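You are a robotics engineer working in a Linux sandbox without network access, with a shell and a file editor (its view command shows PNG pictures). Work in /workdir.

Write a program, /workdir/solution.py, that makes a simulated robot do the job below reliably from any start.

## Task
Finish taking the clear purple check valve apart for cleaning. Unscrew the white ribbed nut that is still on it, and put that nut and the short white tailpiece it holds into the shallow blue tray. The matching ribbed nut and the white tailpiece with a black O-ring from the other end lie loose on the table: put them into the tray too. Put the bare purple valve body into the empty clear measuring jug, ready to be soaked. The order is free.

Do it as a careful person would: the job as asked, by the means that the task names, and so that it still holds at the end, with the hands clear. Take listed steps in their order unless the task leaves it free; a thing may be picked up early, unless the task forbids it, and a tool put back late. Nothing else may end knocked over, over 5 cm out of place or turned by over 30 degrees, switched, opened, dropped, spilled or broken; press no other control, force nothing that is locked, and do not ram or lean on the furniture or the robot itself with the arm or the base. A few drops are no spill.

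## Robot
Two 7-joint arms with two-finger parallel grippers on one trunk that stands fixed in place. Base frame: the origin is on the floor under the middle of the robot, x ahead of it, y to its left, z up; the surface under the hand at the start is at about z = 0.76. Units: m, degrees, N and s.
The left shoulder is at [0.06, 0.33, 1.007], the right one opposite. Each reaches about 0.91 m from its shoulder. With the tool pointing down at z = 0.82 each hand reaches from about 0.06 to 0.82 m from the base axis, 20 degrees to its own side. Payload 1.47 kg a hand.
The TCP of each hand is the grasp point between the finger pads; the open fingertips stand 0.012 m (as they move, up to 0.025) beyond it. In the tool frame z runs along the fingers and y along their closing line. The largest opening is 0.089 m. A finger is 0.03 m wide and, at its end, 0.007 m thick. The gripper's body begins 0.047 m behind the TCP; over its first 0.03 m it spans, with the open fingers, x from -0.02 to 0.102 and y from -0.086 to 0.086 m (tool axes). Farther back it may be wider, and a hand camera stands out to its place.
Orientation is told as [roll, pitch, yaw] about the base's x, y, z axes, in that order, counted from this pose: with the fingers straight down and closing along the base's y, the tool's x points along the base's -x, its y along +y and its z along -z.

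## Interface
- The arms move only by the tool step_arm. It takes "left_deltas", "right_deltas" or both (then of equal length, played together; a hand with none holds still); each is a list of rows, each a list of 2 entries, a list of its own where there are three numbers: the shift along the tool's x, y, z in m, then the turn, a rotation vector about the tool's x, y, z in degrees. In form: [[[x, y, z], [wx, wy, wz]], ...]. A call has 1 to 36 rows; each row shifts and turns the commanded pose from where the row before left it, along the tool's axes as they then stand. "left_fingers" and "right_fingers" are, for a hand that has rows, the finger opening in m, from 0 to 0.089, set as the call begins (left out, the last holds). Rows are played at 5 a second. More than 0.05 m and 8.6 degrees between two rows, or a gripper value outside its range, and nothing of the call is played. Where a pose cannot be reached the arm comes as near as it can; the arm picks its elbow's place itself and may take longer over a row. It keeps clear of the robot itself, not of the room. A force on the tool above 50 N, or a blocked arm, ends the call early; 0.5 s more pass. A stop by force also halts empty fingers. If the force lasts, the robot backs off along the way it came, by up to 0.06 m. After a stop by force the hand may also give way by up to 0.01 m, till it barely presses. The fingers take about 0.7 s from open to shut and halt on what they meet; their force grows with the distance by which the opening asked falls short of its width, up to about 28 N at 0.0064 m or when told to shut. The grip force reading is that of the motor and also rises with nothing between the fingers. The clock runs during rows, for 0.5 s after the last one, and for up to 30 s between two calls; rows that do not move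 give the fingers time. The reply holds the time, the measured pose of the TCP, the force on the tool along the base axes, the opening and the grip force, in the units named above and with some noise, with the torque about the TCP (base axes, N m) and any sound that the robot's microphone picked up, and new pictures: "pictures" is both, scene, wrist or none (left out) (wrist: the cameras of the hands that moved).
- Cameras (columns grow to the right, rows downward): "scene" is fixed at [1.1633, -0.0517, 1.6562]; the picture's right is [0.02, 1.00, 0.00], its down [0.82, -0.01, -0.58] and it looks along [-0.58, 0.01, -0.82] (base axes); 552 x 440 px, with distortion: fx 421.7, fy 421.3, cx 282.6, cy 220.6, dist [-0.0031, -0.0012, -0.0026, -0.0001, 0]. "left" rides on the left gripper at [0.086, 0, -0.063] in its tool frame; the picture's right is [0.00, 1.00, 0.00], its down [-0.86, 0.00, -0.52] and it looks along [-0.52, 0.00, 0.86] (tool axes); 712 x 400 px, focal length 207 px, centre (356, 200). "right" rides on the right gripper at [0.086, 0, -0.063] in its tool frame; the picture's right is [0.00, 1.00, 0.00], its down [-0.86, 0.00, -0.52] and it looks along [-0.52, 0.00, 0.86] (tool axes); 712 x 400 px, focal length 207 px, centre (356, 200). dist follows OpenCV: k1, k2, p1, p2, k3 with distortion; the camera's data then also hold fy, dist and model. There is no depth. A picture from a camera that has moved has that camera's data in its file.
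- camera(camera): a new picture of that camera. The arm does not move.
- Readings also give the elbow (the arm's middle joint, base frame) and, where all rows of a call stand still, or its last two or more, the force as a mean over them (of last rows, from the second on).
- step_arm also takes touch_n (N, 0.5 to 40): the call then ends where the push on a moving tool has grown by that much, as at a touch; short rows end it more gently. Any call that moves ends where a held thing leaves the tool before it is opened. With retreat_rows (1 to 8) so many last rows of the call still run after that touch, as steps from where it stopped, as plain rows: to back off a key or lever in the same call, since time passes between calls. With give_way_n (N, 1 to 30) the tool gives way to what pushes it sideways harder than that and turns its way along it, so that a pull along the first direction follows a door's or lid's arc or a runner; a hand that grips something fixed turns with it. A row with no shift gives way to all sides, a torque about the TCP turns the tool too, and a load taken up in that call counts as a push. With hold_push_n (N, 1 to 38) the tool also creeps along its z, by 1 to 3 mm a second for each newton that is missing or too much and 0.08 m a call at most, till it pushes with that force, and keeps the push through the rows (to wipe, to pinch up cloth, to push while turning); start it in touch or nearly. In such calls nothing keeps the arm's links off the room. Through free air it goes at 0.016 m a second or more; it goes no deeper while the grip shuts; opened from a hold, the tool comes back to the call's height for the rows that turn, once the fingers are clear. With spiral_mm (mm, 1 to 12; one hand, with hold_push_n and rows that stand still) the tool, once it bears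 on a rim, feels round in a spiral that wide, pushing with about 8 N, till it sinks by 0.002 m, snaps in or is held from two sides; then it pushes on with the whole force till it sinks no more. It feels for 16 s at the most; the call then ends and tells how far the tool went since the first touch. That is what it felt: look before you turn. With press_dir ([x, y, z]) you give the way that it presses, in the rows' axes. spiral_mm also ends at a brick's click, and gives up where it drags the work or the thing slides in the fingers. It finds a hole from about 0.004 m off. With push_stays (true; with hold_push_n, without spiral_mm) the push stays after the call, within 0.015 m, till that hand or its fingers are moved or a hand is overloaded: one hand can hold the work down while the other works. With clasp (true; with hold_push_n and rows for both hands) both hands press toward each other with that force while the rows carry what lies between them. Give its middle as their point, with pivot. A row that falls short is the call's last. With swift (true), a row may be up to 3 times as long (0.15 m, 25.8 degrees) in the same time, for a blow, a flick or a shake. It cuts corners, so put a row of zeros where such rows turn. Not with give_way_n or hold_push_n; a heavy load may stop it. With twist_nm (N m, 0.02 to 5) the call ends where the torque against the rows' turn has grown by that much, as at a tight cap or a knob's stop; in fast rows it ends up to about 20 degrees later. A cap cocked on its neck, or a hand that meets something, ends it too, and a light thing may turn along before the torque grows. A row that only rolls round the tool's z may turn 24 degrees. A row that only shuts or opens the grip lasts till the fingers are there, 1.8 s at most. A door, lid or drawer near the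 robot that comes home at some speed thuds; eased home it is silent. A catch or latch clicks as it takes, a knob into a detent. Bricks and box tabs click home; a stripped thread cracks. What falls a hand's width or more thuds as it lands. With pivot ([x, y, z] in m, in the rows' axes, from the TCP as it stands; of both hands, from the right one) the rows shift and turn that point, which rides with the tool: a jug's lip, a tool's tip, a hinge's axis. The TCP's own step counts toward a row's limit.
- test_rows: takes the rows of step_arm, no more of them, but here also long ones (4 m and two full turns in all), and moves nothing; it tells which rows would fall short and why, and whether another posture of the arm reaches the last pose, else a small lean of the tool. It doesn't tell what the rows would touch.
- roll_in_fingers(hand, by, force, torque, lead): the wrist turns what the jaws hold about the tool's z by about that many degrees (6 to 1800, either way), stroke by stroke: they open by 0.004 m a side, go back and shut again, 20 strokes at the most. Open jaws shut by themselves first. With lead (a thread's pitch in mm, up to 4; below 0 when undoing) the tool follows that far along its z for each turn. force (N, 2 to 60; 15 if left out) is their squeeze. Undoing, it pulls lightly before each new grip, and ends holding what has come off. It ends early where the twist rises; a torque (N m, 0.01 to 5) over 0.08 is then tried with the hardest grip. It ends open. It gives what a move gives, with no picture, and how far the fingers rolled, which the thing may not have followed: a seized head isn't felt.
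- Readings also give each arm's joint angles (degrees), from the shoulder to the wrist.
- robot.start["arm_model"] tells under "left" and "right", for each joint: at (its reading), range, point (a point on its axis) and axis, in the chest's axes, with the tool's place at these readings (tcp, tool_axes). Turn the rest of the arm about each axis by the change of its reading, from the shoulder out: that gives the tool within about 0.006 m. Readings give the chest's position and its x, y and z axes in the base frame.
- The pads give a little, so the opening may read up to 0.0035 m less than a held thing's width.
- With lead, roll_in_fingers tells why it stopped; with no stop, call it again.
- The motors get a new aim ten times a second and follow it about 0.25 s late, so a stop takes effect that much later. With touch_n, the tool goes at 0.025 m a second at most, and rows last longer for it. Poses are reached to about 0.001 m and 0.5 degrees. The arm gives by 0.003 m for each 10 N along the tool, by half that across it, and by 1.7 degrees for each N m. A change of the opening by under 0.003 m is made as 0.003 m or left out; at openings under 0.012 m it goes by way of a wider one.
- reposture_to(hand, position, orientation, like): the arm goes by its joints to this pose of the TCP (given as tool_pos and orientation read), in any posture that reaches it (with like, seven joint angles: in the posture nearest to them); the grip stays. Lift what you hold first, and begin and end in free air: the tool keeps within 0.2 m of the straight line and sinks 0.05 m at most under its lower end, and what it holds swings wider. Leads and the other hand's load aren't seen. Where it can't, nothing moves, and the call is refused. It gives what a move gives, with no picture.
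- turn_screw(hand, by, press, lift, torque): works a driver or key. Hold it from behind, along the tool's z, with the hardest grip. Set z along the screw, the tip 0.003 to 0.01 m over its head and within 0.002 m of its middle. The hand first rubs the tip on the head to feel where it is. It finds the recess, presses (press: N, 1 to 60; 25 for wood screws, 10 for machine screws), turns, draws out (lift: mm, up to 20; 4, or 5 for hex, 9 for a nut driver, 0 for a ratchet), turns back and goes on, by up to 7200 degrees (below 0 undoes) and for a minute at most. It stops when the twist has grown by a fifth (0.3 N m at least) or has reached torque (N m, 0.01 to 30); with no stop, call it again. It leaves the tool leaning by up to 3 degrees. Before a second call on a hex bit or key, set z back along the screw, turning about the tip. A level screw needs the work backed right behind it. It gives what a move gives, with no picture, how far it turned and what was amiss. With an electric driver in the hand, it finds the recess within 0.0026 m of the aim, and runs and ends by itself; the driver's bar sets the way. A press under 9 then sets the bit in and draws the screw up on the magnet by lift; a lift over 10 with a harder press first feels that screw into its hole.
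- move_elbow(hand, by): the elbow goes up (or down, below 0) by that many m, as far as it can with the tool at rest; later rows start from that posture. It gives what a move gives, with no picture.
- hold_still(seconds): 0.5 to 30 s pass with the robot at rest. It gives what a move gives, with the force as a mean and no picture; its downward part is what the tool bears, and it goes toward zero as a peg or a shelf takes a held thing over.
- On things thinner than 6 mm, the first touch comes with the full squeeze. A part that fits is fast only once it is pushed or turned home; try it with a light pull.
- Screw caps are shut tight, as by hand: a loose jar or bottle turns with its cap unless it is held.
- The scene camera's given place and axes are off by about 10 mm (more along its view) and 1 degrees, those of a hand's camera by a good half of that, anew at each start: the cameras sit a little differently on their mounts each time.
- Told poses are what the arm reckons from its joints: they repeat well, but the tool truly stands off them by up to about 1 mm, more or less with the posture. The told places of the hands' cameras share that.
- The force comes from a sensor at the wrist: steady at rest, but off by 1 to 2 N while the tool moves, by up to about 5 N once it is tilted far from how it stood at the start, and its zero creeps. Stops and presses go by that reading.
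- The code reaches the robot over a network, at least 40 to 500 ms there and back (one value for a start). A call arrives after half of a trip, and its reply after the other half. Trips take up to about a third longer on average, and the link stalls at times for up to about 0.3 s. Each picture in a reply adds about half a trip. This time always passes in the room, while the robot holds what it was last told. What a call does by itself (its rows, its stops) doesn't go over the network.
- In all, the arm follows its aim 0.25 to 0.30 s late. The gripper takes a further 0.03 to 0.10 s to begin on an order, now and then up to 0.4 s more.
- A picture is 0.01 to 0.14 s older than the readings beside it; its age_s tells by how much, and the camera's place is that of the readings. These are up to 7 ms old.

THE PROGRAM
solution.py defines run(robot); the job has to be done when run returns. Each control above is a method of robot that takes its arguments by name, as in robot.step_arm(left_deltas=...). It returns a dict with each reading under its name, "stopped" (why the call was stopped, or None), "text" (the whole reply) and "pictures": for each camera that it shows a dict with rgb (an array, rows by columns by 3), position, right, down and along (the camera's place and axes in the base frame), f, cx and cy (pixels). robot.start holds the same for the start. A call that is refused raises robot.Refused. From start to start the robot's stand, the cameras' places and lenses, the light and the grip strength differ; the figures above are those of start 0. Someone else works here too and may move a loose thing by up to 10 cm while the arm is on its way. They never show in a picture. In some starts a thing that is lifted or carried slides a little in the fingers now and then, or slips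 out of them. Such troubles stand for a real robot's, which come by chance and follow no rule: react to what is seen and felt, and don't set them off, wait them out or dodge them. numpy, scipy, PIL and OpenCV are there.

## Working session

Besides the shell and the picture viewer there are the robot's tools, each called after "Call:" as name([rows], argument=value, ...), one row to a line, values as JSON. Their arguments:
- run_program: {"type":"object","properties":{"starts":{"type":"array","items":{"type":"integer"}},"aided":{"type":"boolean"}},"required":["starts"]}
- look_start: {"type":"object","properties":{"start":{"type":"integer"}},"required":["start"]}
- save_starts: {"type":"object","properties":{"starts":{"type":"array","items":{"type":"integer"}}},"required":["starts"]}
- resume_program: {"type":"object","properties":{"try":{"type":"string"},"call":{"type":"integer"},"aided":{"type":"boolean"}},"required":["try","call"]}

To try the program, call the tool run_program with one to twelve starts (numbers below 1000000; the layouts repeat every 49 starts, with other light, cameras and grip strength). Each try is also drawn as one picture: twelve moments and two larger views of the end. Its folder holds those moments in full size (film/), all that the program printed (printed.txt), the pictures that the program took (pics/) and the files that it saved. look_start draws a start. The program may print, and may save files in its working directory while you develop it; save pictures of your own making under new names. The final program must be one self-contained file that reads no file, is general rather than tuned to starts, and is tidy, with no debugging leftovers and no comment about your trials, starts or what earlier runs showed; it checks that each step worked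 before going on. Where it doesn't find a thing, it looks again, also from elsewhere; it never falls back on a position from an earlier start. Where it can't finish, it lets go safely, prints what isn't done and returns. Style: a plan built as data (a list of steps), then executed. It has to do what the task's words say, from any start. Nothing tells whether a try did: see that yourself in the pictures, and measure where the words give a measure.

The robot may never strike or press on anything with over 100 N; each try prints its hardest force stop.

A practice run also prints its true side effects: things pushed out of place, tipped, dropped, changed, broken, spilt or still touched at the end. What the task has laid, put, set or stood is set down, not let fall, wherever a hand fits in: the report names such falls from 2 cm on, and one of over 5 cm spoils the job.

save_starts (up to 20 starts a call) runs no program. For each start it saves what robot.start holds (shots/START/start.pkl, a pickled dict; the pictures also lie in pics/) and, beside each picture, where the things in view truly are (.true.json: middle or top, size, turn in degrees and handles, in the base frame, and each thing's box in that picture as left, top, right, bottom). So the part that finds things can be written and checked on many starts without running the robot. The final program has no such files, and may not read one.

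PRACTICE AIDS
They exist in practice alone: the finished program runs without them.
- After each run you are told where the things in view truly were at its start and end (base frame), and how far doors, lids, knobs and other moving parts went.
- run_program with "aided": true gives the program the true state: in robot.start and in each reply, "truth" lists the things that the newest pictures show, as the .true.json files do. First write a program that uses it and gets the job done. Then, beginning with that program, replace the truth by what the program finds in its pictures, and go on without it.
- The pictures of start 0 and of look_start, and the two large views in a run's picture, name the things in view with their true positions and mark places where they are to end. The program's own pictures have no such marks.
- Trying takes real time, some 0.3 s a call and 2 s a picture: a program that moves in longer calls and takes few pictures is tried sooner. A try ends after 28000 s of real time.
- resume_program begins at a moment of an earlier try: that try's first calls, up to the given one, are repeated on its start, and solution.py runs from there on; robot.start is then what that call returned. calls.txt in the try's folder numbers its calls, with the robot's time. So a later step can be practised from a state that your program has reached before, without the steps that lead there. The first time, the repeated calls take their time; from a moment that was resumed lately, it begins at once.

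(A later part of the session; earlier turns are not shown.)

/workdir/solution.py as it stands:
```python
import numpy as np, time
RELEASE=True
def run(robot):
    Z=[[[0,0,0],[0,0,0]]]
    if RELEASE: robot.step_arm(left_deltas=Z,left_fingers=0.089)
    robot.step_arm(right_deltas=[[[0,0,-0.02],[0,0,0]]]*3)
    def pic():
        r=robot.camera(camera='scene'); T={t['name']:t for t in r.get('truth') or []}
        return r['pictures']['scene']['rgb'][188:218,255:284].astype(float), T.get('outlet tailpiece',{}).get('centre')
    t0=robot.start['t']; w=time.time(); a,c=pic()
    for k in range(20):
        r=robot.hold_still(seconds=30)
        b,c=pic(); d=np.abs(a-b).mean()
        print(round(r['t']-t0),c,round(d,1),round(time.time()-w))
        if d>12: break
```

```bash
cd /workdir; L=runs/024_start31/log.txt; grep -n "^        tailpiece\|^        nut\|TROUBLE\|^STEP\|see_jug\| pic " $L | sed -n '/^2[4-9][0-9]\|^[3-9][0-9][0-9]/p' | grep -v "0.506 -0.208\|0.562 -0.183\|0.518 -0.132\|0.561 -0.183\|0.507 -0.208" | cut -c1-140 | sed -n 8,60p; echo ======; L=runs/024_start35/log.txt; sed -n '/^FAULT/,$p' $L | grep -v "take \|refit\|signs\|  jug \|  tray " | cut -c1-150 | head -70
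```

```text
298:TROUBLE Trouble('the tailpiece is no longer where it was')
301:STEP the tray, the jug, the valve and its loose parts are found t=249.3 cpu=9
304:   #139 pic 33 left
317:   #142 pic 34 right
328:   #144 pic 35 right
335:        tailpiece [0.505 -0.208 0.780] tilt 0 s=0.98 ERR [-1.6 -0.3 0.0] (0)
342:   #147 pic 36 left
347:        tailpiece [0.505 -0.208 0.780] tilt 0 s=0.98 ERR [-1.6 -0.3 0.0] (0)
350:        tailpiece [0.872 0.014 0.783] tilt 83 s=0.65 ERR [365.1 222.1 3.0] (0)
352:STEP every tailpiece that is off the valve lies in the tray t=270.4 cpu=11
355:   #149 pic 37 left
356:TROUBLE Trouble('the tailpiece is no longer where it was')
359:STEP the tray, the jug, the valve and its loose parts are found t=275.1 cpu=11
362:   #153 pic 38 left
367:        tailpiece [0.505 -0.208 0.780] tilt 0 s=0.98 ERR [-1.6 -0.3 0.0] (0)
375:   #156 pic 39 right
380:        tailpiece [0.505 -0.208 0.780] tilt 0 s=0.98 ERR [-1.6 -0.3 0.0] (0)
386:   #158 pic 40 right
400:   #161 pic 41 left
408:        tailpiece [0.873 0.015 0.783] tilt 83 s=0.67 ERR [366.2 222.9 3.0] (0)
410:STEP every tailpiece that is off the valve lies in the tray t=298.6 cpu=13
413:   #163 pic 42 left
414:TROUBLE Trouble('the tailpiece is no longer where it was')
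417:STEP the tray, the jug, the valve and its loose parts are found t=304.1 cpu=13
420:   #167 pic 43 left
433:   #170 pic 44 right
444:   #172 pic 45 right
458:   #175 pic 46 left
466:        tailpiece [0.873 0.015 0.783] tilt 83 s=0.65 ERR [365.9 222.9 3.0] (0)
468:STEP every tailpiece that is off the valve lies in the tray t=326.4 cpu=15
472:   #178 pic 47 left
473:TROUBLE Trouble('the tailpiece is no longer where it was')
476:STEP the tray, the jug, the valve and its loose parts are found t=332.2 cpu=15
479:   #182 pic 48 left
493:   #186 pic 49 right
504:   #188 pic 50 right
518:   #191 pic 51 left
526:        tailpiece [0.873 0.015 0.783] tilt 83 s=0.65 ERR [365.6 222.5 3.0] (0)
528:STEP every tailpiece that is off the valve lies in the tray t=357.1 cpu=17
531:   #193 pic 52 left
532:TROUBLE Trouble('the tailpiece is no longer where it was')
535:STEP the tray, the jug, the valve and its loose parts are found t=362.7 cpu=17
538:   #197 pic 53 left
551:   #200 pic 54 right
562:   #202 pic 55 right
569:        tailpiece [0.505 -0.208 0.780] tilt 0 s=0.99 ERR [-1.5 -0.3 0.0] (0)
577:   #206 pic 56 left
582:        tailpiece [0.505 -0.208 0.780] tilt 0 s=0.99 ERR [-1.5 -0.3 0.0] (0)
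585:        tailpiece [0.873 0.014 0.783] tilt 83 s=0.62 ERR [366.4 221.6 3.0] (0)
587:STEP every tailpiece that is off the valve lies in the tray t=385.9 cpu=20
590:   #208 pic 57 left
591:TROUBLE Trouble('the tailpiece is no longer where it was')
594:STEP the tray, the jug, the valve and its loose parts are found t=391.4 cpu=20
======
FAULT drop nut [0.507 0.064 0.955] tilt 0 s=0.00 ERR [8.2 -75.3 69.9] (0)
   #104 t199.1 r n1 [0.5074 0.0637 0.9630] h-163 t0 F [0.4 0.2 -0.4] T [-0.05 0.06 -0.01] w 0.0733 [-103 -34 131 83 26 75 -171]  ['heard: thud']
   #105 t200.5 r n1 [0.5073 0.0636 0.9622] h-163 t0 F [0.2 0.0 -0.3] T [0.01 0.03 0.00] w 0.0 [-103 -34 131 83 26 75 -171]  
   #106 t201.5 r n1 [0.5073 0.0636 0.9622] h-163 t0 F [0.3 -0.1 -0.3] T [0.02 0.05 0.00] w 0.0 [-103 -34 131 83 26 75 -171]  
TROUBLE Trouble('the nut slipped out of the fingers')
   #107 t202.7 l n4 [0.4985 0.1454 0.8238] h-81 t90 F [0.4 0.2 0.8] T [0.09 0.03 -0.07] w 0.0604 [-73 77 64 132 40 36 -143] STOP 
   #108 t203.8 l n1 [0.4985 0.1455 0.8238] h-81 t90 F [0.4 -0.1 0.2] T [0.02 -0.02 -0.05] w 0.0748 [-73 77 64 132 40 36 -143]  
   #109 t205.1 l n3 [0.4900 0.1997 0.8235] h-81 t90 F [0.3 0.1 0.6] T [0.08 -0.01 -0.06] w 0.0748 [-79 73 62 131 36 44 -140]  
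STEP the tray, the jug, the valve and its loose parts are found t=205.1 cpu=6
   #110 t208.4 l n12 [0.2992 0.4000 1.0988] h-60 t0 F [-0.2 0.5 -0.2] T [-0.09 -0.05 -0.01] w 0.0887 [-145 54 152 130 -22 100 -46]  
   #111 reposture left [-11 -44 -3 131 -2 92 -73] None
   #112 t216.8 r n16 [0.4979 0.0241 1.0210] h76 t31 F [0.2 -0.4 -0.6] T [0.09 -0.02 0.00] w 0.0887 [-67 -9 97 115 42 48 -69]  
      moved outlet union nut [0.499, 0.139, 0.885] -> [0.514, 0.082, 0.79] 134
   #113 pic 24 right
   see_all 
        valve body with its tailpiece [0.499 0.141 0.824] tilt 0 s=0.70 ERR [-0.3 1.3 0.5] (0)
        tailpiece [0.506 -0.108 0.780] tilt 0 s=0.99 ERR [-0.6 0.6 0.0] (0)
        nut [0.561 -0.082 0.779] tilt 0 s=1.00 ERR [-0.1 0.5 0.5] (0)
        nut [0.513 0.080 0.774] tilt 0 s=0.66 ERR [-0.7 -1.9 -15.5] (134)
STEP every nut that is off the valve lies in the tray t=216.8 cpu=7
   #114 t219.8 r n4 [0.5043 0.0399 0.8763] h77 t31 F [0.4 -0.7 -0.6] T [0.13 0.03 0.03] w 0.0887 [-92 -28 121 117 72 45 -93]  
   #115 pic 25 right
TROUBLE Trouble('the nut is no longer where it was')
STEP the tray, the jug, the valve and its loose parts are found t=219.8 cpu=7
   #116 t221.7 r n4 [0.5033 0.0412 1.0226] h77 t31 F [-0.5 0.1 -0.6] T [0.03 -0.09 -0.05] w 0.0887 [-76 -14 104 110 47 53 -72]  
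   #117 pic 26 right
   see_all 
        valve body with its tailpiece [0.499 0.141 0.824] tilt 0 s=0.76 ERR [-0.0 1.0 0.5] (0)
        tailpiece [0.506 -0.108 0.780] tilt 0 s=0.99 ERR [-0.6 0.6 0.0] (0)
        nut [0.561 -0.082 0.779] tilt 0 s=1.00 ERR [-0.1 0.5 0.5] (0)
        nut [0.513 0.080 0.774] tilt 0 s=0.64 ERR [-0.7 -2.0 -15.5] (134)
STEP every nut that is off the valve lies in the tray t=221.7 cpu=8
   #118 t225.4 r n9 [0.4138 0.0210 1.0226] h7 t31 F [-0.2 -0.8 0.3] T [0.09 -0.01 0.07] w 0.0887 [-36 -54 71 127 46 52 9]  
   #119 t227.0 r n4 [0.4142 0.0213 0.8753] h7 t31 F [-0.5 -0.7 0.0] T [0.09 -0.08 0.06] w 0.0887 [-43 -53 94 135 62 31 5]  
   #120 pic 27 right
TROUBLE Trouble('the nut is no longer where it was')
STEP the tray, the jug, the valve and its loose parts are found t=227.0 cpu=8
   #121 t229.0 r n4 [0.4140 0.0207 1.0233] h7 t31 F [-0.5 -0.8 0.0] T [0.10 -0.08 0.07] w 0.0887 [-36 -54 71 126 46 52 9]  
   #122 t231.5 r n9 [0.5044 0.0416 1.0210] h77 t31 F [-0.2 -0.5 -0.8] T [0.12 -0.05 -0.02] w 0.0887 [-80 -12 108 110 45 51 -71]  
   #123 t232.4 r n1 [0.5041 0.0410 1.0220] h77 t31 F [-0.2 -0.1 -0.9] T [0.07 -0.06 -0.02] w 0.0887 [-79 -12 108 111 44 51 -70]  
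   #124 pic 28 right
   see_all 
        valve body with its tailpiece [0.499 0.141 0.824] tilt 0 s=0.75 ERR [-0.1 1.3 0.5] (0)
        tailpiece [0.506 -0.108 0.780] tilt 0 s=0.99 ERR [-0.6 0.6 0.0] (0)
        nut [0.561 -0.082 0.779] tilt 0 s=1.00 ERR [-0.1 0.5 0.5] (0)
        nut [0.513 0.080 0.774] tilt 0 s=0.67 ERR [-1.0 -1.7 -15.5] (134)
STEP every nut that is off the valve lies in the tray t=232.4 cpu=9
   #125 t236.1 r n9 [0.4136 0.0213 1.0222] h7 t31 F [-0.4 -1.4 0.0] T [0.18 -0.06 0.11] w 0.0887 [-34 -51 71 127 43 49 11]  
   #126 t237.8 r n4 [0.4126 0.0211 0.8759] h7 t31 F [-0.8 -1.0 0.1] T [0.12 -0.12 0.08] w 0.0887 [-43 -48 95 136 56 28 8]  
   #127 pic 29 right
TROUBLE Trouble('the nut is no longer where it was')
STEP the tray, the jug, the valve and its loose parts are found t=237.8 cpu=10
   #128 t239.8 r n4 [0.4123 0.0203 1.0216] h7 t31 F [-0.4 -1.0 -0.2] T [0.13 -0.07 0.08] w 0.0887 [-34 -50 71 127 42 49 11]  
   #129 t242.3 r n9 [0.5034 0.0425 1.0226] h77 t31 F [-0.7 -0.2 -0.4] T [0.07 -0.10 -0.05] w 0.0887 [-40 16 80 113 6 40 -45]  
   #130 t243.2 r n1 [0.5045 0.0403 1.0214] h77 t31 F [-0.3 -0.1 -0.4] T [0.05 -0.05 -0.03] w 0.0887 [-40 16 80 114 6 40 -45]  
   #131 pic 30 right
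   see_all 
        valve body with its tailpiece [0.499 0.141 0.824] tilt 0 s=0.75 ERR [-0.1 0.6 0.5] (0)
        tailpiece [0.506 -0.108 0.780] tilt 0 s=0.99 ERR [-0.6 0.6 0.0] (0)
        nut [0.561 -0.082 0.779] tilt 0 s=1.00 ERR [-0.1 0.5 0.5] (0)
        nut [0.513 0.080 0.774] tilt 0 s=0.65 ERR [-1.3 -2.1 -15.5] (134)
STEP every nut that is off the valve lies in the tray t=243.2 cpu=11
   #132 t247.2 r n9 [0.4134 0.0210 1.0217] h7 t31 F [-0.7 -1.2 0.0] T [0.16 -0.09 0.09] w 0.0887 [-88 14 143 127 -42 49 71]  
   #133 t248.8 r n4 [0.4130 0.0202 0.8759] h7 t31 F [-1.0 -1.2 -0.3] T [0.16 -0.16 0.09] w 0.0887 [-86 -4 134 137 -48 23 83]  
   #134 pic 31 right
TROUBLE Trouble('the nut is no longer where it was')
STEP the tray, the jug, the valve and its loose parts are found t=248.8 cpu=11
   #135 t250.7 r n4 [0.4120 0.0207 1.0222] h7 t31 F [-0.6 -0.9 0.0] T [0.11 -0.09 0.07] w 0.0887 [-87 14 142 127 -42 49 71]  
   #136 t253.3 r n9 [0.5048 0.0408 1.0220] h77 t31 F [-0.5 0.0 -0.7] T [0.04 -0.09 -0.04] w 0.0887 [-41 18 82 114 3 39 -44]  
   #137 t254.4 r n1 [0.5029 0.0406 1.0216] h77 t31 F [-0.6 -0.5 -0.9] T [0.14 -0.10 -0.04] w 0.0887 [-42 18 82 114 3 39 -43]  
```

```bash
cd /workdir; L=runs/024_start35/log.txt; n=$(grep -n "STEP the tailpiece is lifted" $L | head -1 | cut -d: -f1); sed -n "$((n)),$((n+75))p" $L | grep -v "take a view\|refit\|signs\|  jug \|  tray " | cut -c1-150; grep -n -B8 "jug is no longer" $L | cut -c1-170
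```

```text
STEP the tailpiece is lifted off and laid in the tray t=308.6 cpu=19
   #174 t311.7 r n6 [0.4988 0.1395 0.9889] h47 t0 F [0.7 0.2 -0.6] T [-0.04 0.07 0.00] w 0.0748 [24 42 41 61 -26 85 12]  
   take the valve body with its tailpiece cost 0.00 room 27.7
   #175 pic 43 right
   #176 t315.3 r n13 [0.4988 0.1421 0.9279] h48 t0 F [0.2 -0.2 -0.3] T [0.04 0.03 0.01] w 0.0748 [22 44 40 70 -27 76 13]  
   #177 t317.1 r n1 [0.4988 0.1422 0.9283] h48 t0 F [0.1 -0.1 -0.2] T [0.03 0.03 0.01] w 0.0423 [22 44 40 70 -27 76 13]  
   #178 t318.2 r n2 [0.4992 0.1421 0.9464] h48 t0 F [0.5 -0.1 -0.8] T [0.01 0.06 0.01] w 0.0423 [23 43 40 67 -27 78 13]  
TROUBLE Trouble('the right arm has no clear way to a place in the tray')
   #179 t319.5 r n2 [0.4987 0.1421 0.9651] h48 t0 F [0.5 -0.2 -1.0] T [0.02 0.06 0.00] w 0.0423 [24 43 40 64 -26 81 12]  
   #180 t320.8 r n2 [0.4363 0.1047 0.9657] h47 t0 F [0.2 0.0 -0.8] T [0.01 0.03 0.00] w 0.0423 [12 28 47 90 -21 72 15]  
   #181 t323.2 r n8 [0.3587 0.0606 0.8406] h110 t0 F [0.3 0.1 -0.7] T [-0.01 0.04 0.00] w 0.0423 [-3 26 60 121 -30 50 -36]  
   take a free place cost 2.80 room 5.0
      moved outlet tailpiece [0.5, 0.14, 0.903] -> [0.36, 0.059, 0.815] 179
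   #182 pic 44 right
   see_load tailpiece [0.362 0.056 0.812] tilt 3 s=0.69 ERR [1.8 -3.5 -3.0] (179) sup 0.69
   #183 t324.6 r n1 [0.3576 0.0639 0.8447] h110 t3 F [0.1 0.4 -0.6] T [-0.06 0.01 0.00] w 0.0423 [-6 26 61 121 -28 48 -38]  
   take a free place cost 2.80 room 5.0
   #184 t326.1 r n4 [0.3576 0.0638 0.8251] h111 t3 F [0.1 0.1 -0.6] T [-0.01 0.01 0.01] w 0.0423 [-4 28 58 122 -31 45 -37]  
   #185 t329.0 r n15 [0.3578 0.0637 0.8026] h111 t2 F [0.4 -0.3 -0.1] T [-0.04 -0.03 0.01] w 0.0423 [-1 30 55 122 -34 43 -35] STOP 
   #186 t330.3 r n1 [0.3578 0.0638 0.8026] h111 t2 F [0.2 0.1 -0.6] T [-0.02 0.01 0.00] w 0.0724 [-1 30 55 122 -34 43 -35]  
   #187 t331.6 r n3 [0.3573 0.0638 0.8576] h111 t3 F [0.5 0.1 -0.7] T [0.00 0.06 0.01] w 0.0724 [-7 24 62 121 -26 49 -40]  
STEP every tailpiece that is off the valve lies in the tray t=331.6 cpu=19
   #188 t333.4 r n5 [0.3582 0.0199 0.8778] h87 t31 F [-0.2 0.3 -0.9] T [0.05 -0.04 -0.02] w 0.0887 [-56 24 98 148 -5 14 -45]  
      moved outlet tailpiece [0.36, 0.059, 0.815] -> [0.359, 0.064, 0.776] 180
   #189 pic 45 right
   look_for_ring tailpiece [0.358 0.065 0.776] tilt 0 s=1.00 ERR [-0.7 1.0 0.0] (180)
   #190 t335.8 r n6 [0.3587 0.0654 0.8610] h53 t0 F [0.6 0.5 -0.6] T [-0.06 0.07 0.00] w 0.0748 [4 20 52 119 -20 50 15]  
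   take the tailpiece cost 0.00 room 24.3
   #191 pic 46 right
   #192 t339.2 r n12 [0.3580 0.0638 0.8006] h53 t0 F [0.5 0.1 -0.2] T [-0.01 0.07 0.01] w 0.0748 [9 27 46 121 -28 43 20]  
   #193 t341.0 r n1 [0.3579 0.0639 0.8009] h53 t0 F [0.4 0.1 -0.1] T [-0.01 0.07 0.01] w 0.0423 [8 27 46 121 -28 43 20]  
   #194 t342.7 r n5 [0.3574 0.0632 0.8512] h53 t0 F [0.4 -0.2 -1.0] T [0.04 0.04 -0.01] w 0.0423 [4 20 51 120 -21 49 15]  
TROUBLE Trouble('the right arm has no clear way to a place in the tray')
   #195 t343.9 r n2 [0.3577 0.0632 0.8708] h53 t0 F [0.3 0.0 -0.8] T [0.01 0.05 0.00] w 0.0423 [3 18 52 119 -18 51 13]  
   #196 t346.3 r n8 [0.3611 0.0598 0.8415] h111 t0 F [0.4 0.0 -0.8] T [0.01 0.05 0.00] w 0.0423 [-4 27 60 120 -30 50 -37]  
   take a free place cost 2.80 room 5.0
      moved outlet tailpiece [0.359, 0.064, 0.776] -> [0.362, 0.06, 0.817] 180
   #197 pic 47 right
   see_load tailpiece [0.360 0.060 0.817] tilt 0 s=0.95 ERR [-1.7 0.2 -0.4] (180) sup 0.62
   #198 t347.6 r n1 [0.3609 0.0601 0.8405] h110 t0 F [0.4 -0.1 -0.8] T [0.03 0.03 0.00] w 0.0423 [-4 27 60 120 -31 51 -36]  
   take a free place cost 2.80 room 5.0
   #199 t349.0 r n4 [0.3602 0.0602 0.8208] h110 t0 F [0.2 0.2 -0.5] T [-0.03 0.02 0.00] w 0.0423 [-2 29 57 121 -34 47 -34]  
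   #200 t351.7 r n14 [0.3608 0.0595 0.8014] h110 t0 F [0.5 0.2 0.2] T [-0.01 0.05 0.00] w 0.0423 [1 31 54 121 -36 46 -33] STOP 
   #201 t352.8 r n1 [0.3608 0.0595 0.8014] h110 t0 F [0.3 0.3 0.0] T [-0.03 0.04 0.01] w 0.0724 [1 31 54 121 -36 46 -33]  
   #202 t354.1 r n3 [0.3606 0.0592 0.8559] h110 t0 F [0.4 0.4 -0.2] T [-0.06 0.05 0.01] w 0.0724 [-5 25 61 120 -28 52 -38]  
STEP every tailpiece that is off the valve lies in the tray t=354.1 cpu=20
   #203 t355.9 r n5 [0.3573 0.0193 0.8780] h87 t31 F [-0.6 0.5 -0.5] T [-0.02 -0.10 -0.05] w 0.0887 [-56 25 97 148 -7 14 -44]  
      moved outlet tailpiece [0.362, 0.06, 0.817] -> [0.362, 0.06, 0.776] 180
   #204 pic 48 right
   look_for_ring tailpiece [0.361 0.060 0.776] tilt 0 s=1.00 ERR [-1.0 0.4 0.0] (180)
   #205 t358.2 r n6 [0.3619 0.0605 0.8609] h52 t0 F [0.2 0.3 -0.2] T [-0.04 0.00 0.01] w 0.0748 [2 20 53 119 -20 51 15]  
   take the tailpiece cost 0.00 room 24.3
   #206 pic 49 right
   #207 t361.6 r n12 [0.3594 0.0604 0.8008] h52 t0 F [0.2 0.2 -0.2] T [-0.02 0.02 0.00] w 0.0748 [8 26 46 122 -28 42 20]  
   #208 t363.4 r n1 [0.3595 0.0605 0.8010] h53 t0 F [0.1 0.3 -0.2] T [-0.02 0.01 0.00] w 0.042 [8 26 46 122 -28 42 20]  
   #209 t365.1 r n5 [0.3596 0.0605 0.8512] h53 t0 F [0.6 -0.1 -0.7] T [0.02 0.07 0.01] w 0.042 [3 20 52 121 -21 48 15]  
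TROUBLE Trouble('the right arm has no clear way to a place in the tray')
   #210 t366.3 r n2 [0.3594 0.0601 0.8703] h53 t0 F [0.3 0.3 -0.7] T [-0.04 0.02 0.00] w 0.042 [2 18 53 120 -18 50 13]  
   #211 t368.8 r n8 [0.3593 0.0595 0.8410] h110 t0 F [0.6 0.4 -0.8] T [-0.07 0.07 0.00] w 0.042 [-5 27 61 120 -31 50 -36]  
   take a free place cost 2.80 room 5.0
      moved outlet tailpiece [0.362, 0.06, 0.776] -> [0.36, 0.06, 0.816] 180
   #212 pic 50 right
   see_load tailpiece [0.362 0.056 0.814] tilt 2 s=0.69 ERR [1.5 -4.0 -2.4] (180) sup 0.69
   #213 t370.0 r n1 [0.3583 0.0622 0.8443] h110 t2 F [0.0 0.0 -0.9] T [0.01 -0.01 0.00] w 0.042 [-6 27 62 121 -30 49 -37]  
   take a free place cost 2.80 room 5.0
   #214 t371.7 r n5 [0.3581 0.0633 0.8227] h111 t2 F [0.3 0.3 -0.3] T [-0.04 0.03 0.01] w 0.042 [-3 29 59 121 -32 46 -36]  
   #215 t374.5 r n14 [0.3583 0.0632 0.8016] h110 t2 F [0.6 0.4 -0.2] T [-0.05 0.05 0.01] w 0.042 [-1 31 55 122 -35 44 -34] STOP 
   #216 t375.8 r n1 [0.3583 0.0632 0.8016] h110 t2 F [0.3 0.3 -0.2] T [-0.04 0.04 0.01] w 0.0721 [-1 31 55 122 -35 44 -34]  
   #217 t377.1 r n3 [0.3577 0.0630 0.8566] h110 t2 F [0.7 -0.1 -0.6] T [0.01 0.09 0.00] w 0.0721 [-7 25 63 121 -27 50 -38]  
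STEP every tailpiece that is off the valve lies in the tray t=377.1 cpu=20
   #218 t378.9 r n5 [0.3582 0.0201 0.8775] h88 t31 F [-0.8 0.4 -0.6] T [0.00 -0.11 -0.06] w 0.0887 [-55 26 96 148 -10 14 -42]  
661-   #330 t557.2 l n1 [0.4988 0.1422 0.8926] h-53 t35 F [-0.3 0.9 0.0] T [-0.09 -0.08 -0.03] w 0.0517 [12 -4 10 143 63 20 -87]  
662-   #331 t558.9 l n5 [0.4986 0.1421 0.9424] h-53 t35 F [-0.3 0.8 -2.0] T [-0.12 -0.09 -0.04] w 0.0517 [10 -11 10 142 50 26 -75]  
663-   #332 t560.5 l n3 [0.4429 0.0522 0.9426] h-61 t35 F [0.0 0.9 -1.8] T [-0.11 -0.03 -0.05] w 0.0517 [17 -12 17 144 52 24 -71]  
664-   take the jug cost -0.01 room 29.8
665-      moved clear check valve [0.499, 0.14, 0.823] -> [0.442, 0.051, 0.874] 0
666-      moved outlet union nut [0.514, 0.082, 0.79] -> [0.515, 0.085, 0.774] 180
667-   #333 pic 74 left
668-      refit jug [0.554 -0.025 0.760] tilt 0 s=0.04 ERR [-296.5 -125.2 0.0] (0) by [-3.2 8.1 0.0]
669:TROUBLE Trouble('the jug is no longer where it was')
```

```bash
cd /workdir/dev && cat build.sh && wc -l p*.py && cat p1_basics.py p2_shapes.py
```

```text
#!/bin/bash
cd /workdir/dev
python3 - "$@" <<'P'
import re,sys
s=''.join(open(f'{n}.py').read() for n in ('p1_basics','p2_shapes','p3_vision','p4_find','p5_arms','p6_job'))
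s=re.sub(r'\n{4,}','\n\n\n',s)
open('final.py','w').write(s)
for extra in sys.argv[1:]: s+=open(extra+'.py').read()
open('../solution.py','w').write(s)
P
python3 -c "import ast;ast.parse(open('/workdir/solution.py').read())" && wc -l final.py
  102 p1_basics.py
  141 p2_shapes.py
  236 p3_vision.py
  123 p4_find.py
  266 p5_arms.py
  622 p6_job.py
 1490 total
"""Take the check valve apart: both nuts and both tailpieces into the tray, the body into the jug.

Things are found by fitting their outlines to the hand cameras' pictures. The left hand stands the
valve on its bare end and holds it while the right hand unscrews the nut. PLAN lists the steps; the
first one that is not done is always the next, so whatever slips or is moved is taken up again.
"""
from collections import Counter, namedtuple
from contextlib import contextmanager, suppress
from functools import partial
from itertools import product

import cv2
import numpy as np
from scipy import ndimage
from scipy.spatial.distance import cdist
from scipy.spatial.transform import Rotation as Rot

UP = np.array([0.0, 0.0, 1.0])
FLAT = np.array([1.0, 1.0, 0.0])
TABLE_Z = 0.76

Pose = namedtuple('Pose', 'p R')


class Trouble(Exception):
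    """A step did not go as it should."""


# ---------------------------------------------------------------- geometry

def unit(v):
    return np.asarray(v, float) / max(np.linalg.norm(v), 1e-12)


def level(degrees):
    """The level unit vector with this heading."""
    return np.array([np.cos(np.radians(degrees)), np.sin(np.radians(degrees)), 0.0])


def heading_of(v):
    return float(np.degrees(np.arctan2(v[1], v[0])))


def wrapped(degrees):
    return (degrees + 180) % 360 - 180


def turn(rotvec):
    return cv2.Rodrigues(np.asarray(rotvec, float))[0]


def rotvec_of(R):
    return Rot.from_matrix(R).as_rotvec()


def spin(degrees):
    return turn(UP * np.radians(degrees))


def swing(a, b):
    """The smallest rotation vector that takes direction a to direction b."""
    normal = np.cross(a, b)
    if np.linalg.norm(normal) < 1e-9:
        return np.zeros(3) if a @ b > 0 else np.pi * unit(np.cross(a, [1.0, 0.1, 0.0]))
    return unit(normal) * np.arctan2(np.linalg.norm(normal), a @ b)


def angle_between(a, b):
    return float(np.degrees(np.arccos(np.clip(unit(a) @ unit(b), -1, 1))))


def apart(a, b):
    """The level distance of two points."""
    return float(np.hypot(a[0] - b[0], a[1] - b[1]))


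def at_height(p, z):
    return np.array([p[0], p[1], z])


def level_grid(centre, reach, cell):
    steps = np.arange(-reach, reach, cell)
    return centre + np.stack([*np.meshgrid(steps, steps), np.zeros((len(steps), len(steps)))], -1)


def tool_axes(heading, tilt=0.0):
    """Tool axes with the camera's side toward heading, the fingers tilted that way from straight down."""
    z = level(heading) * np.sin(np.radians(tilt)) - UP * np.cos(np.radians(tilt))
    x = level(heading) * np.cos(np.radians(tilt)) + UP * np.sin(np.radians(tilt))
    return np.column_stack([x, np.cross(z, x), z])


def tool_heading(R):
    return wrapped(heading_of(R[:, 1]) + 90)


def moved(pose, shift):
    return Pose(pose.p + shift, pose.R)


def ramp(x, low, high):
    return np.clip((x - low) / (high - low), 0.0, 1.0)


# ---------------------------------------------------------------- shapes

Section = namedtuple('Section', 'points material')
Bore = namedtuple('Bore', 'z radius facing')


class Shape:
    """Convex sections and the dark round openings in the end faces.

    radius and half_length tell how it rests; seats tells which rings it bears, and where along its axis.
    """

    def __init__(self, name, sections, bores=(), radius=0.0, half_length=0.0, seats=()):
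        self.name, self.sections, self.bores = name, sections, bores
        self.radius, self.half_length, self.seats = radius, half_length, dict(seats)
        self.points = np.vstack([section.points for section in sections])
        self.cylinders = np.array([(s.points[:, 2].min(), s.points[:, 2].max(), s.points[:, 0].max()) for s in sections])


def circle(z, radius, count=40):
    a = np.arange(count) * 2 * np.pi / count
    return np.column_stack([radius * np.cos(a), radius * np.sin(a), np.full(count, z)])


def rounded_box(z, half_x, half_y, corner):
    a = np.radians(np.concatenate([np.linspace(0, 90, 6) + 90 * k for k in range(4)]))
    sx, sy = np.repeat([1, -1, -1, 1], 6), np.repeat([1, 1, -1, -1], 6)
    return np.column_stack([sx * (half_x - corner) + corner * np.cos(a),
                            sy * (half_y - corner) + corner * np.sin(a), np.full(24, z)])


def turned(material, *profile):
    """A convex solid of revolution about z, from (z, radius) pairs in millimetres."""
    return Section(np.vstack([circle(z / 1000, r / 1000) for z, r in profile]), material)


def valve_with(name, seats):
    """The valve's body bearing these rings."""
    rings = [Section(section.points + UP * z, section.material) for ring, z in seats.items() for section in ring.sections]
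    pipe_end = Bore(seats[TAILPIECE] + TAILPIECE.half_length, TAILPIECE.bores[0].radius, 1)
    return Shape(name, BODY.sections + rings, [pipe_end], BODY.radius, BODY.half_length, seats)


THREAD_PITCH, THREAD_TURNS, THREAD_WIDTH, PIPE_RADIUS = 0.003, 4, 0.0515, 0.0208
TRAY_FLOOR, TRAY_RIM, TRAY_INSIDE = 0.004, 0.020, np.array([0.082, 0.057])
JUG_FLOOR, JUG_RIM, JUG_RADII = 0.003, 0.145, (0.046, 0.057)

NUT = Shape('nut', [turned('white', (-14.5, 30.3), (12, 30.3), (14.5, 28))],
            [Bore(0.0145, 0.0218, 1), Bore(-0.0145, 0.0245, -1)], 0.0316, 0.0145)
TAILPIECE = Shape('tailpiece', [turned('white', (-16, 24.4), (-10, 24.4)), turned('white', (-10, 20.8), (16, 20.8))],
                  [Bore(0.016, 0.0167, 1), Bore(-0.016, 0.0138, -1), Bore(-0.016, 0.0222, -1)], 0.0245, 0.016)
BODY = Shape('valve body', [turned('purple', (-35, 28.5), (-33, 30), (33, 30), (35, 28.5)),
                            turned('purple', (-45, 21), (45, 21)),
                            turned('purple', (45, 25.7), (61, 25.7), (63.5, 24.5)),
                            turned('purple', (-45, 25.7), (-61, 25.7), (-63.5, 24.5))], [], 0.0305, 0.0635)
VALVE = valve_with('valve', {TAILPIECE: 0.080, NUT: 0.061})
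LOOSENED_VALVE = valve_with('valve with its nut loose', {TAILPIECE: 0.080, NUT: 0.076})
CAPPED_BODY = valve_with('valve body with its tailpiece', {TAILPIECE: 0.080})
TRAY = Shape('tray', [Section(np.vstack([rounded_box(0.0, 0.0825, 0.0578, 0.009),
                                         rounded_box(TRAY_RIM, 0.085, 0.060, 0.012)]), 'blue')])
JUG = Shape('jug', [turned('clear', (0, 47), (145, 58))])
JUG_WITH_SPOUT = Shape('jug', [turned('clear', (0, 80), (145, 80))])
SIGN = Shape('sign', [turned('red', (0, 45), (95, 45))])


class Thing:
    """A shape at a place. Its z is the axis of round things; a nut's lip and a pipe's end point along it."""

    def __init__(self, shape, p, R, score=0.0):
        self.shape, self.p, self.R, self.score = shape, np.array(p, float), R, score

    @classmethod
    def along(cls, shape, p, axis=UP):
        return cls(shape, p, turn(swing(UP, unit(axis))))

    @property
    def axis(self):
        return self.R[:, 2]

    @property
    def top_end(self):
        """The axis, toward the end that is, or is to be, uppermost."""
        return self.axis if self.shape.seats or self.axis[2] >= 0 else -self.axis

    @property
    def tilt(self):
        return angle_between(self.top_end, UP)

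    @property
    def upright(self):
        return self.tilt < 45

    def place(self, points):
        return points @ self.R.T + self.p

    def points(self):
        return self.place(self.shape.points)

    def bottom(self):
        return self.points()[:, 2].min()

    def seated(self, shape):
        """The ring of this shape that the thing bears."""
        return Thing(shape, self.p + self.axis * self.shape.seats[shape], self.R)

    def move_to(self, other):
        self.p, self.R, self.score = other.p, other.R, other.score

    def come_to_rest(self, floor):
        """Take the pose in which the thing stands, or lies, on a floor at this height."""
        self.R = turn(swing(self.axis, UP * np.sign(self.axis[2]) if self.upright else unit(self.axis * FLAT))) @ self.R
        self.p = self.p + UP * (floor - self.bottom())

    def shifted(self, step):
        """The thing moved by step[:3] and turned about its own origin by step[3:], in base axes."""
        return Thing(self.shape, self.p + step[:3], turn(step[3:]) @ self.R, self.score)

    def distance(self, points):
        """How far the points are from a vessel's wall, or from the cylinders round a solid's sections."""
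        local = (points - self.p) @ self.R
        if self.shape is TRAY:
            across = np.abs((np.abs(local[..., :2]) - TRAY_INSIDE - 0.0015).max(-1, keepdims=True)) - 0.0015
            along = local[..., 2:] - TRAY_RIM
        elif self.shape is JUG:
            radius = np.interp(local[..., 2:], (0, JUG_RIM), JUG_RADII)
            across = np.abs(np.linalg.norm(local[..., :2], axis=-1, keepdims=True) - radius) - 0.001
            along = local[..., 2:] - JUG_RIM
        else:
            low, high, radius = self.shape.cylinders.T
            across = np.linalg.norm(local[..., :2], axis=-1, keepdims=True) - radius
            along = np.maximum(low - local[..., 2:], local[..., 2:] - high)
        outside = np.hypot(np.maximum(across, 0), np.maximum(along, 0))
        return (outside + np.minimum(np.maximum(across, along), 0)).min(-1)


def carried(thing, start, end):
    """The thing after it has gone along with something that moved from one pose to another."""
    rotation = end.R @ start.R.T
    return Thing(thing.shape, end.p + rotation @ (thing.p - start.p), rotation @ thing.R, thing.score)
```

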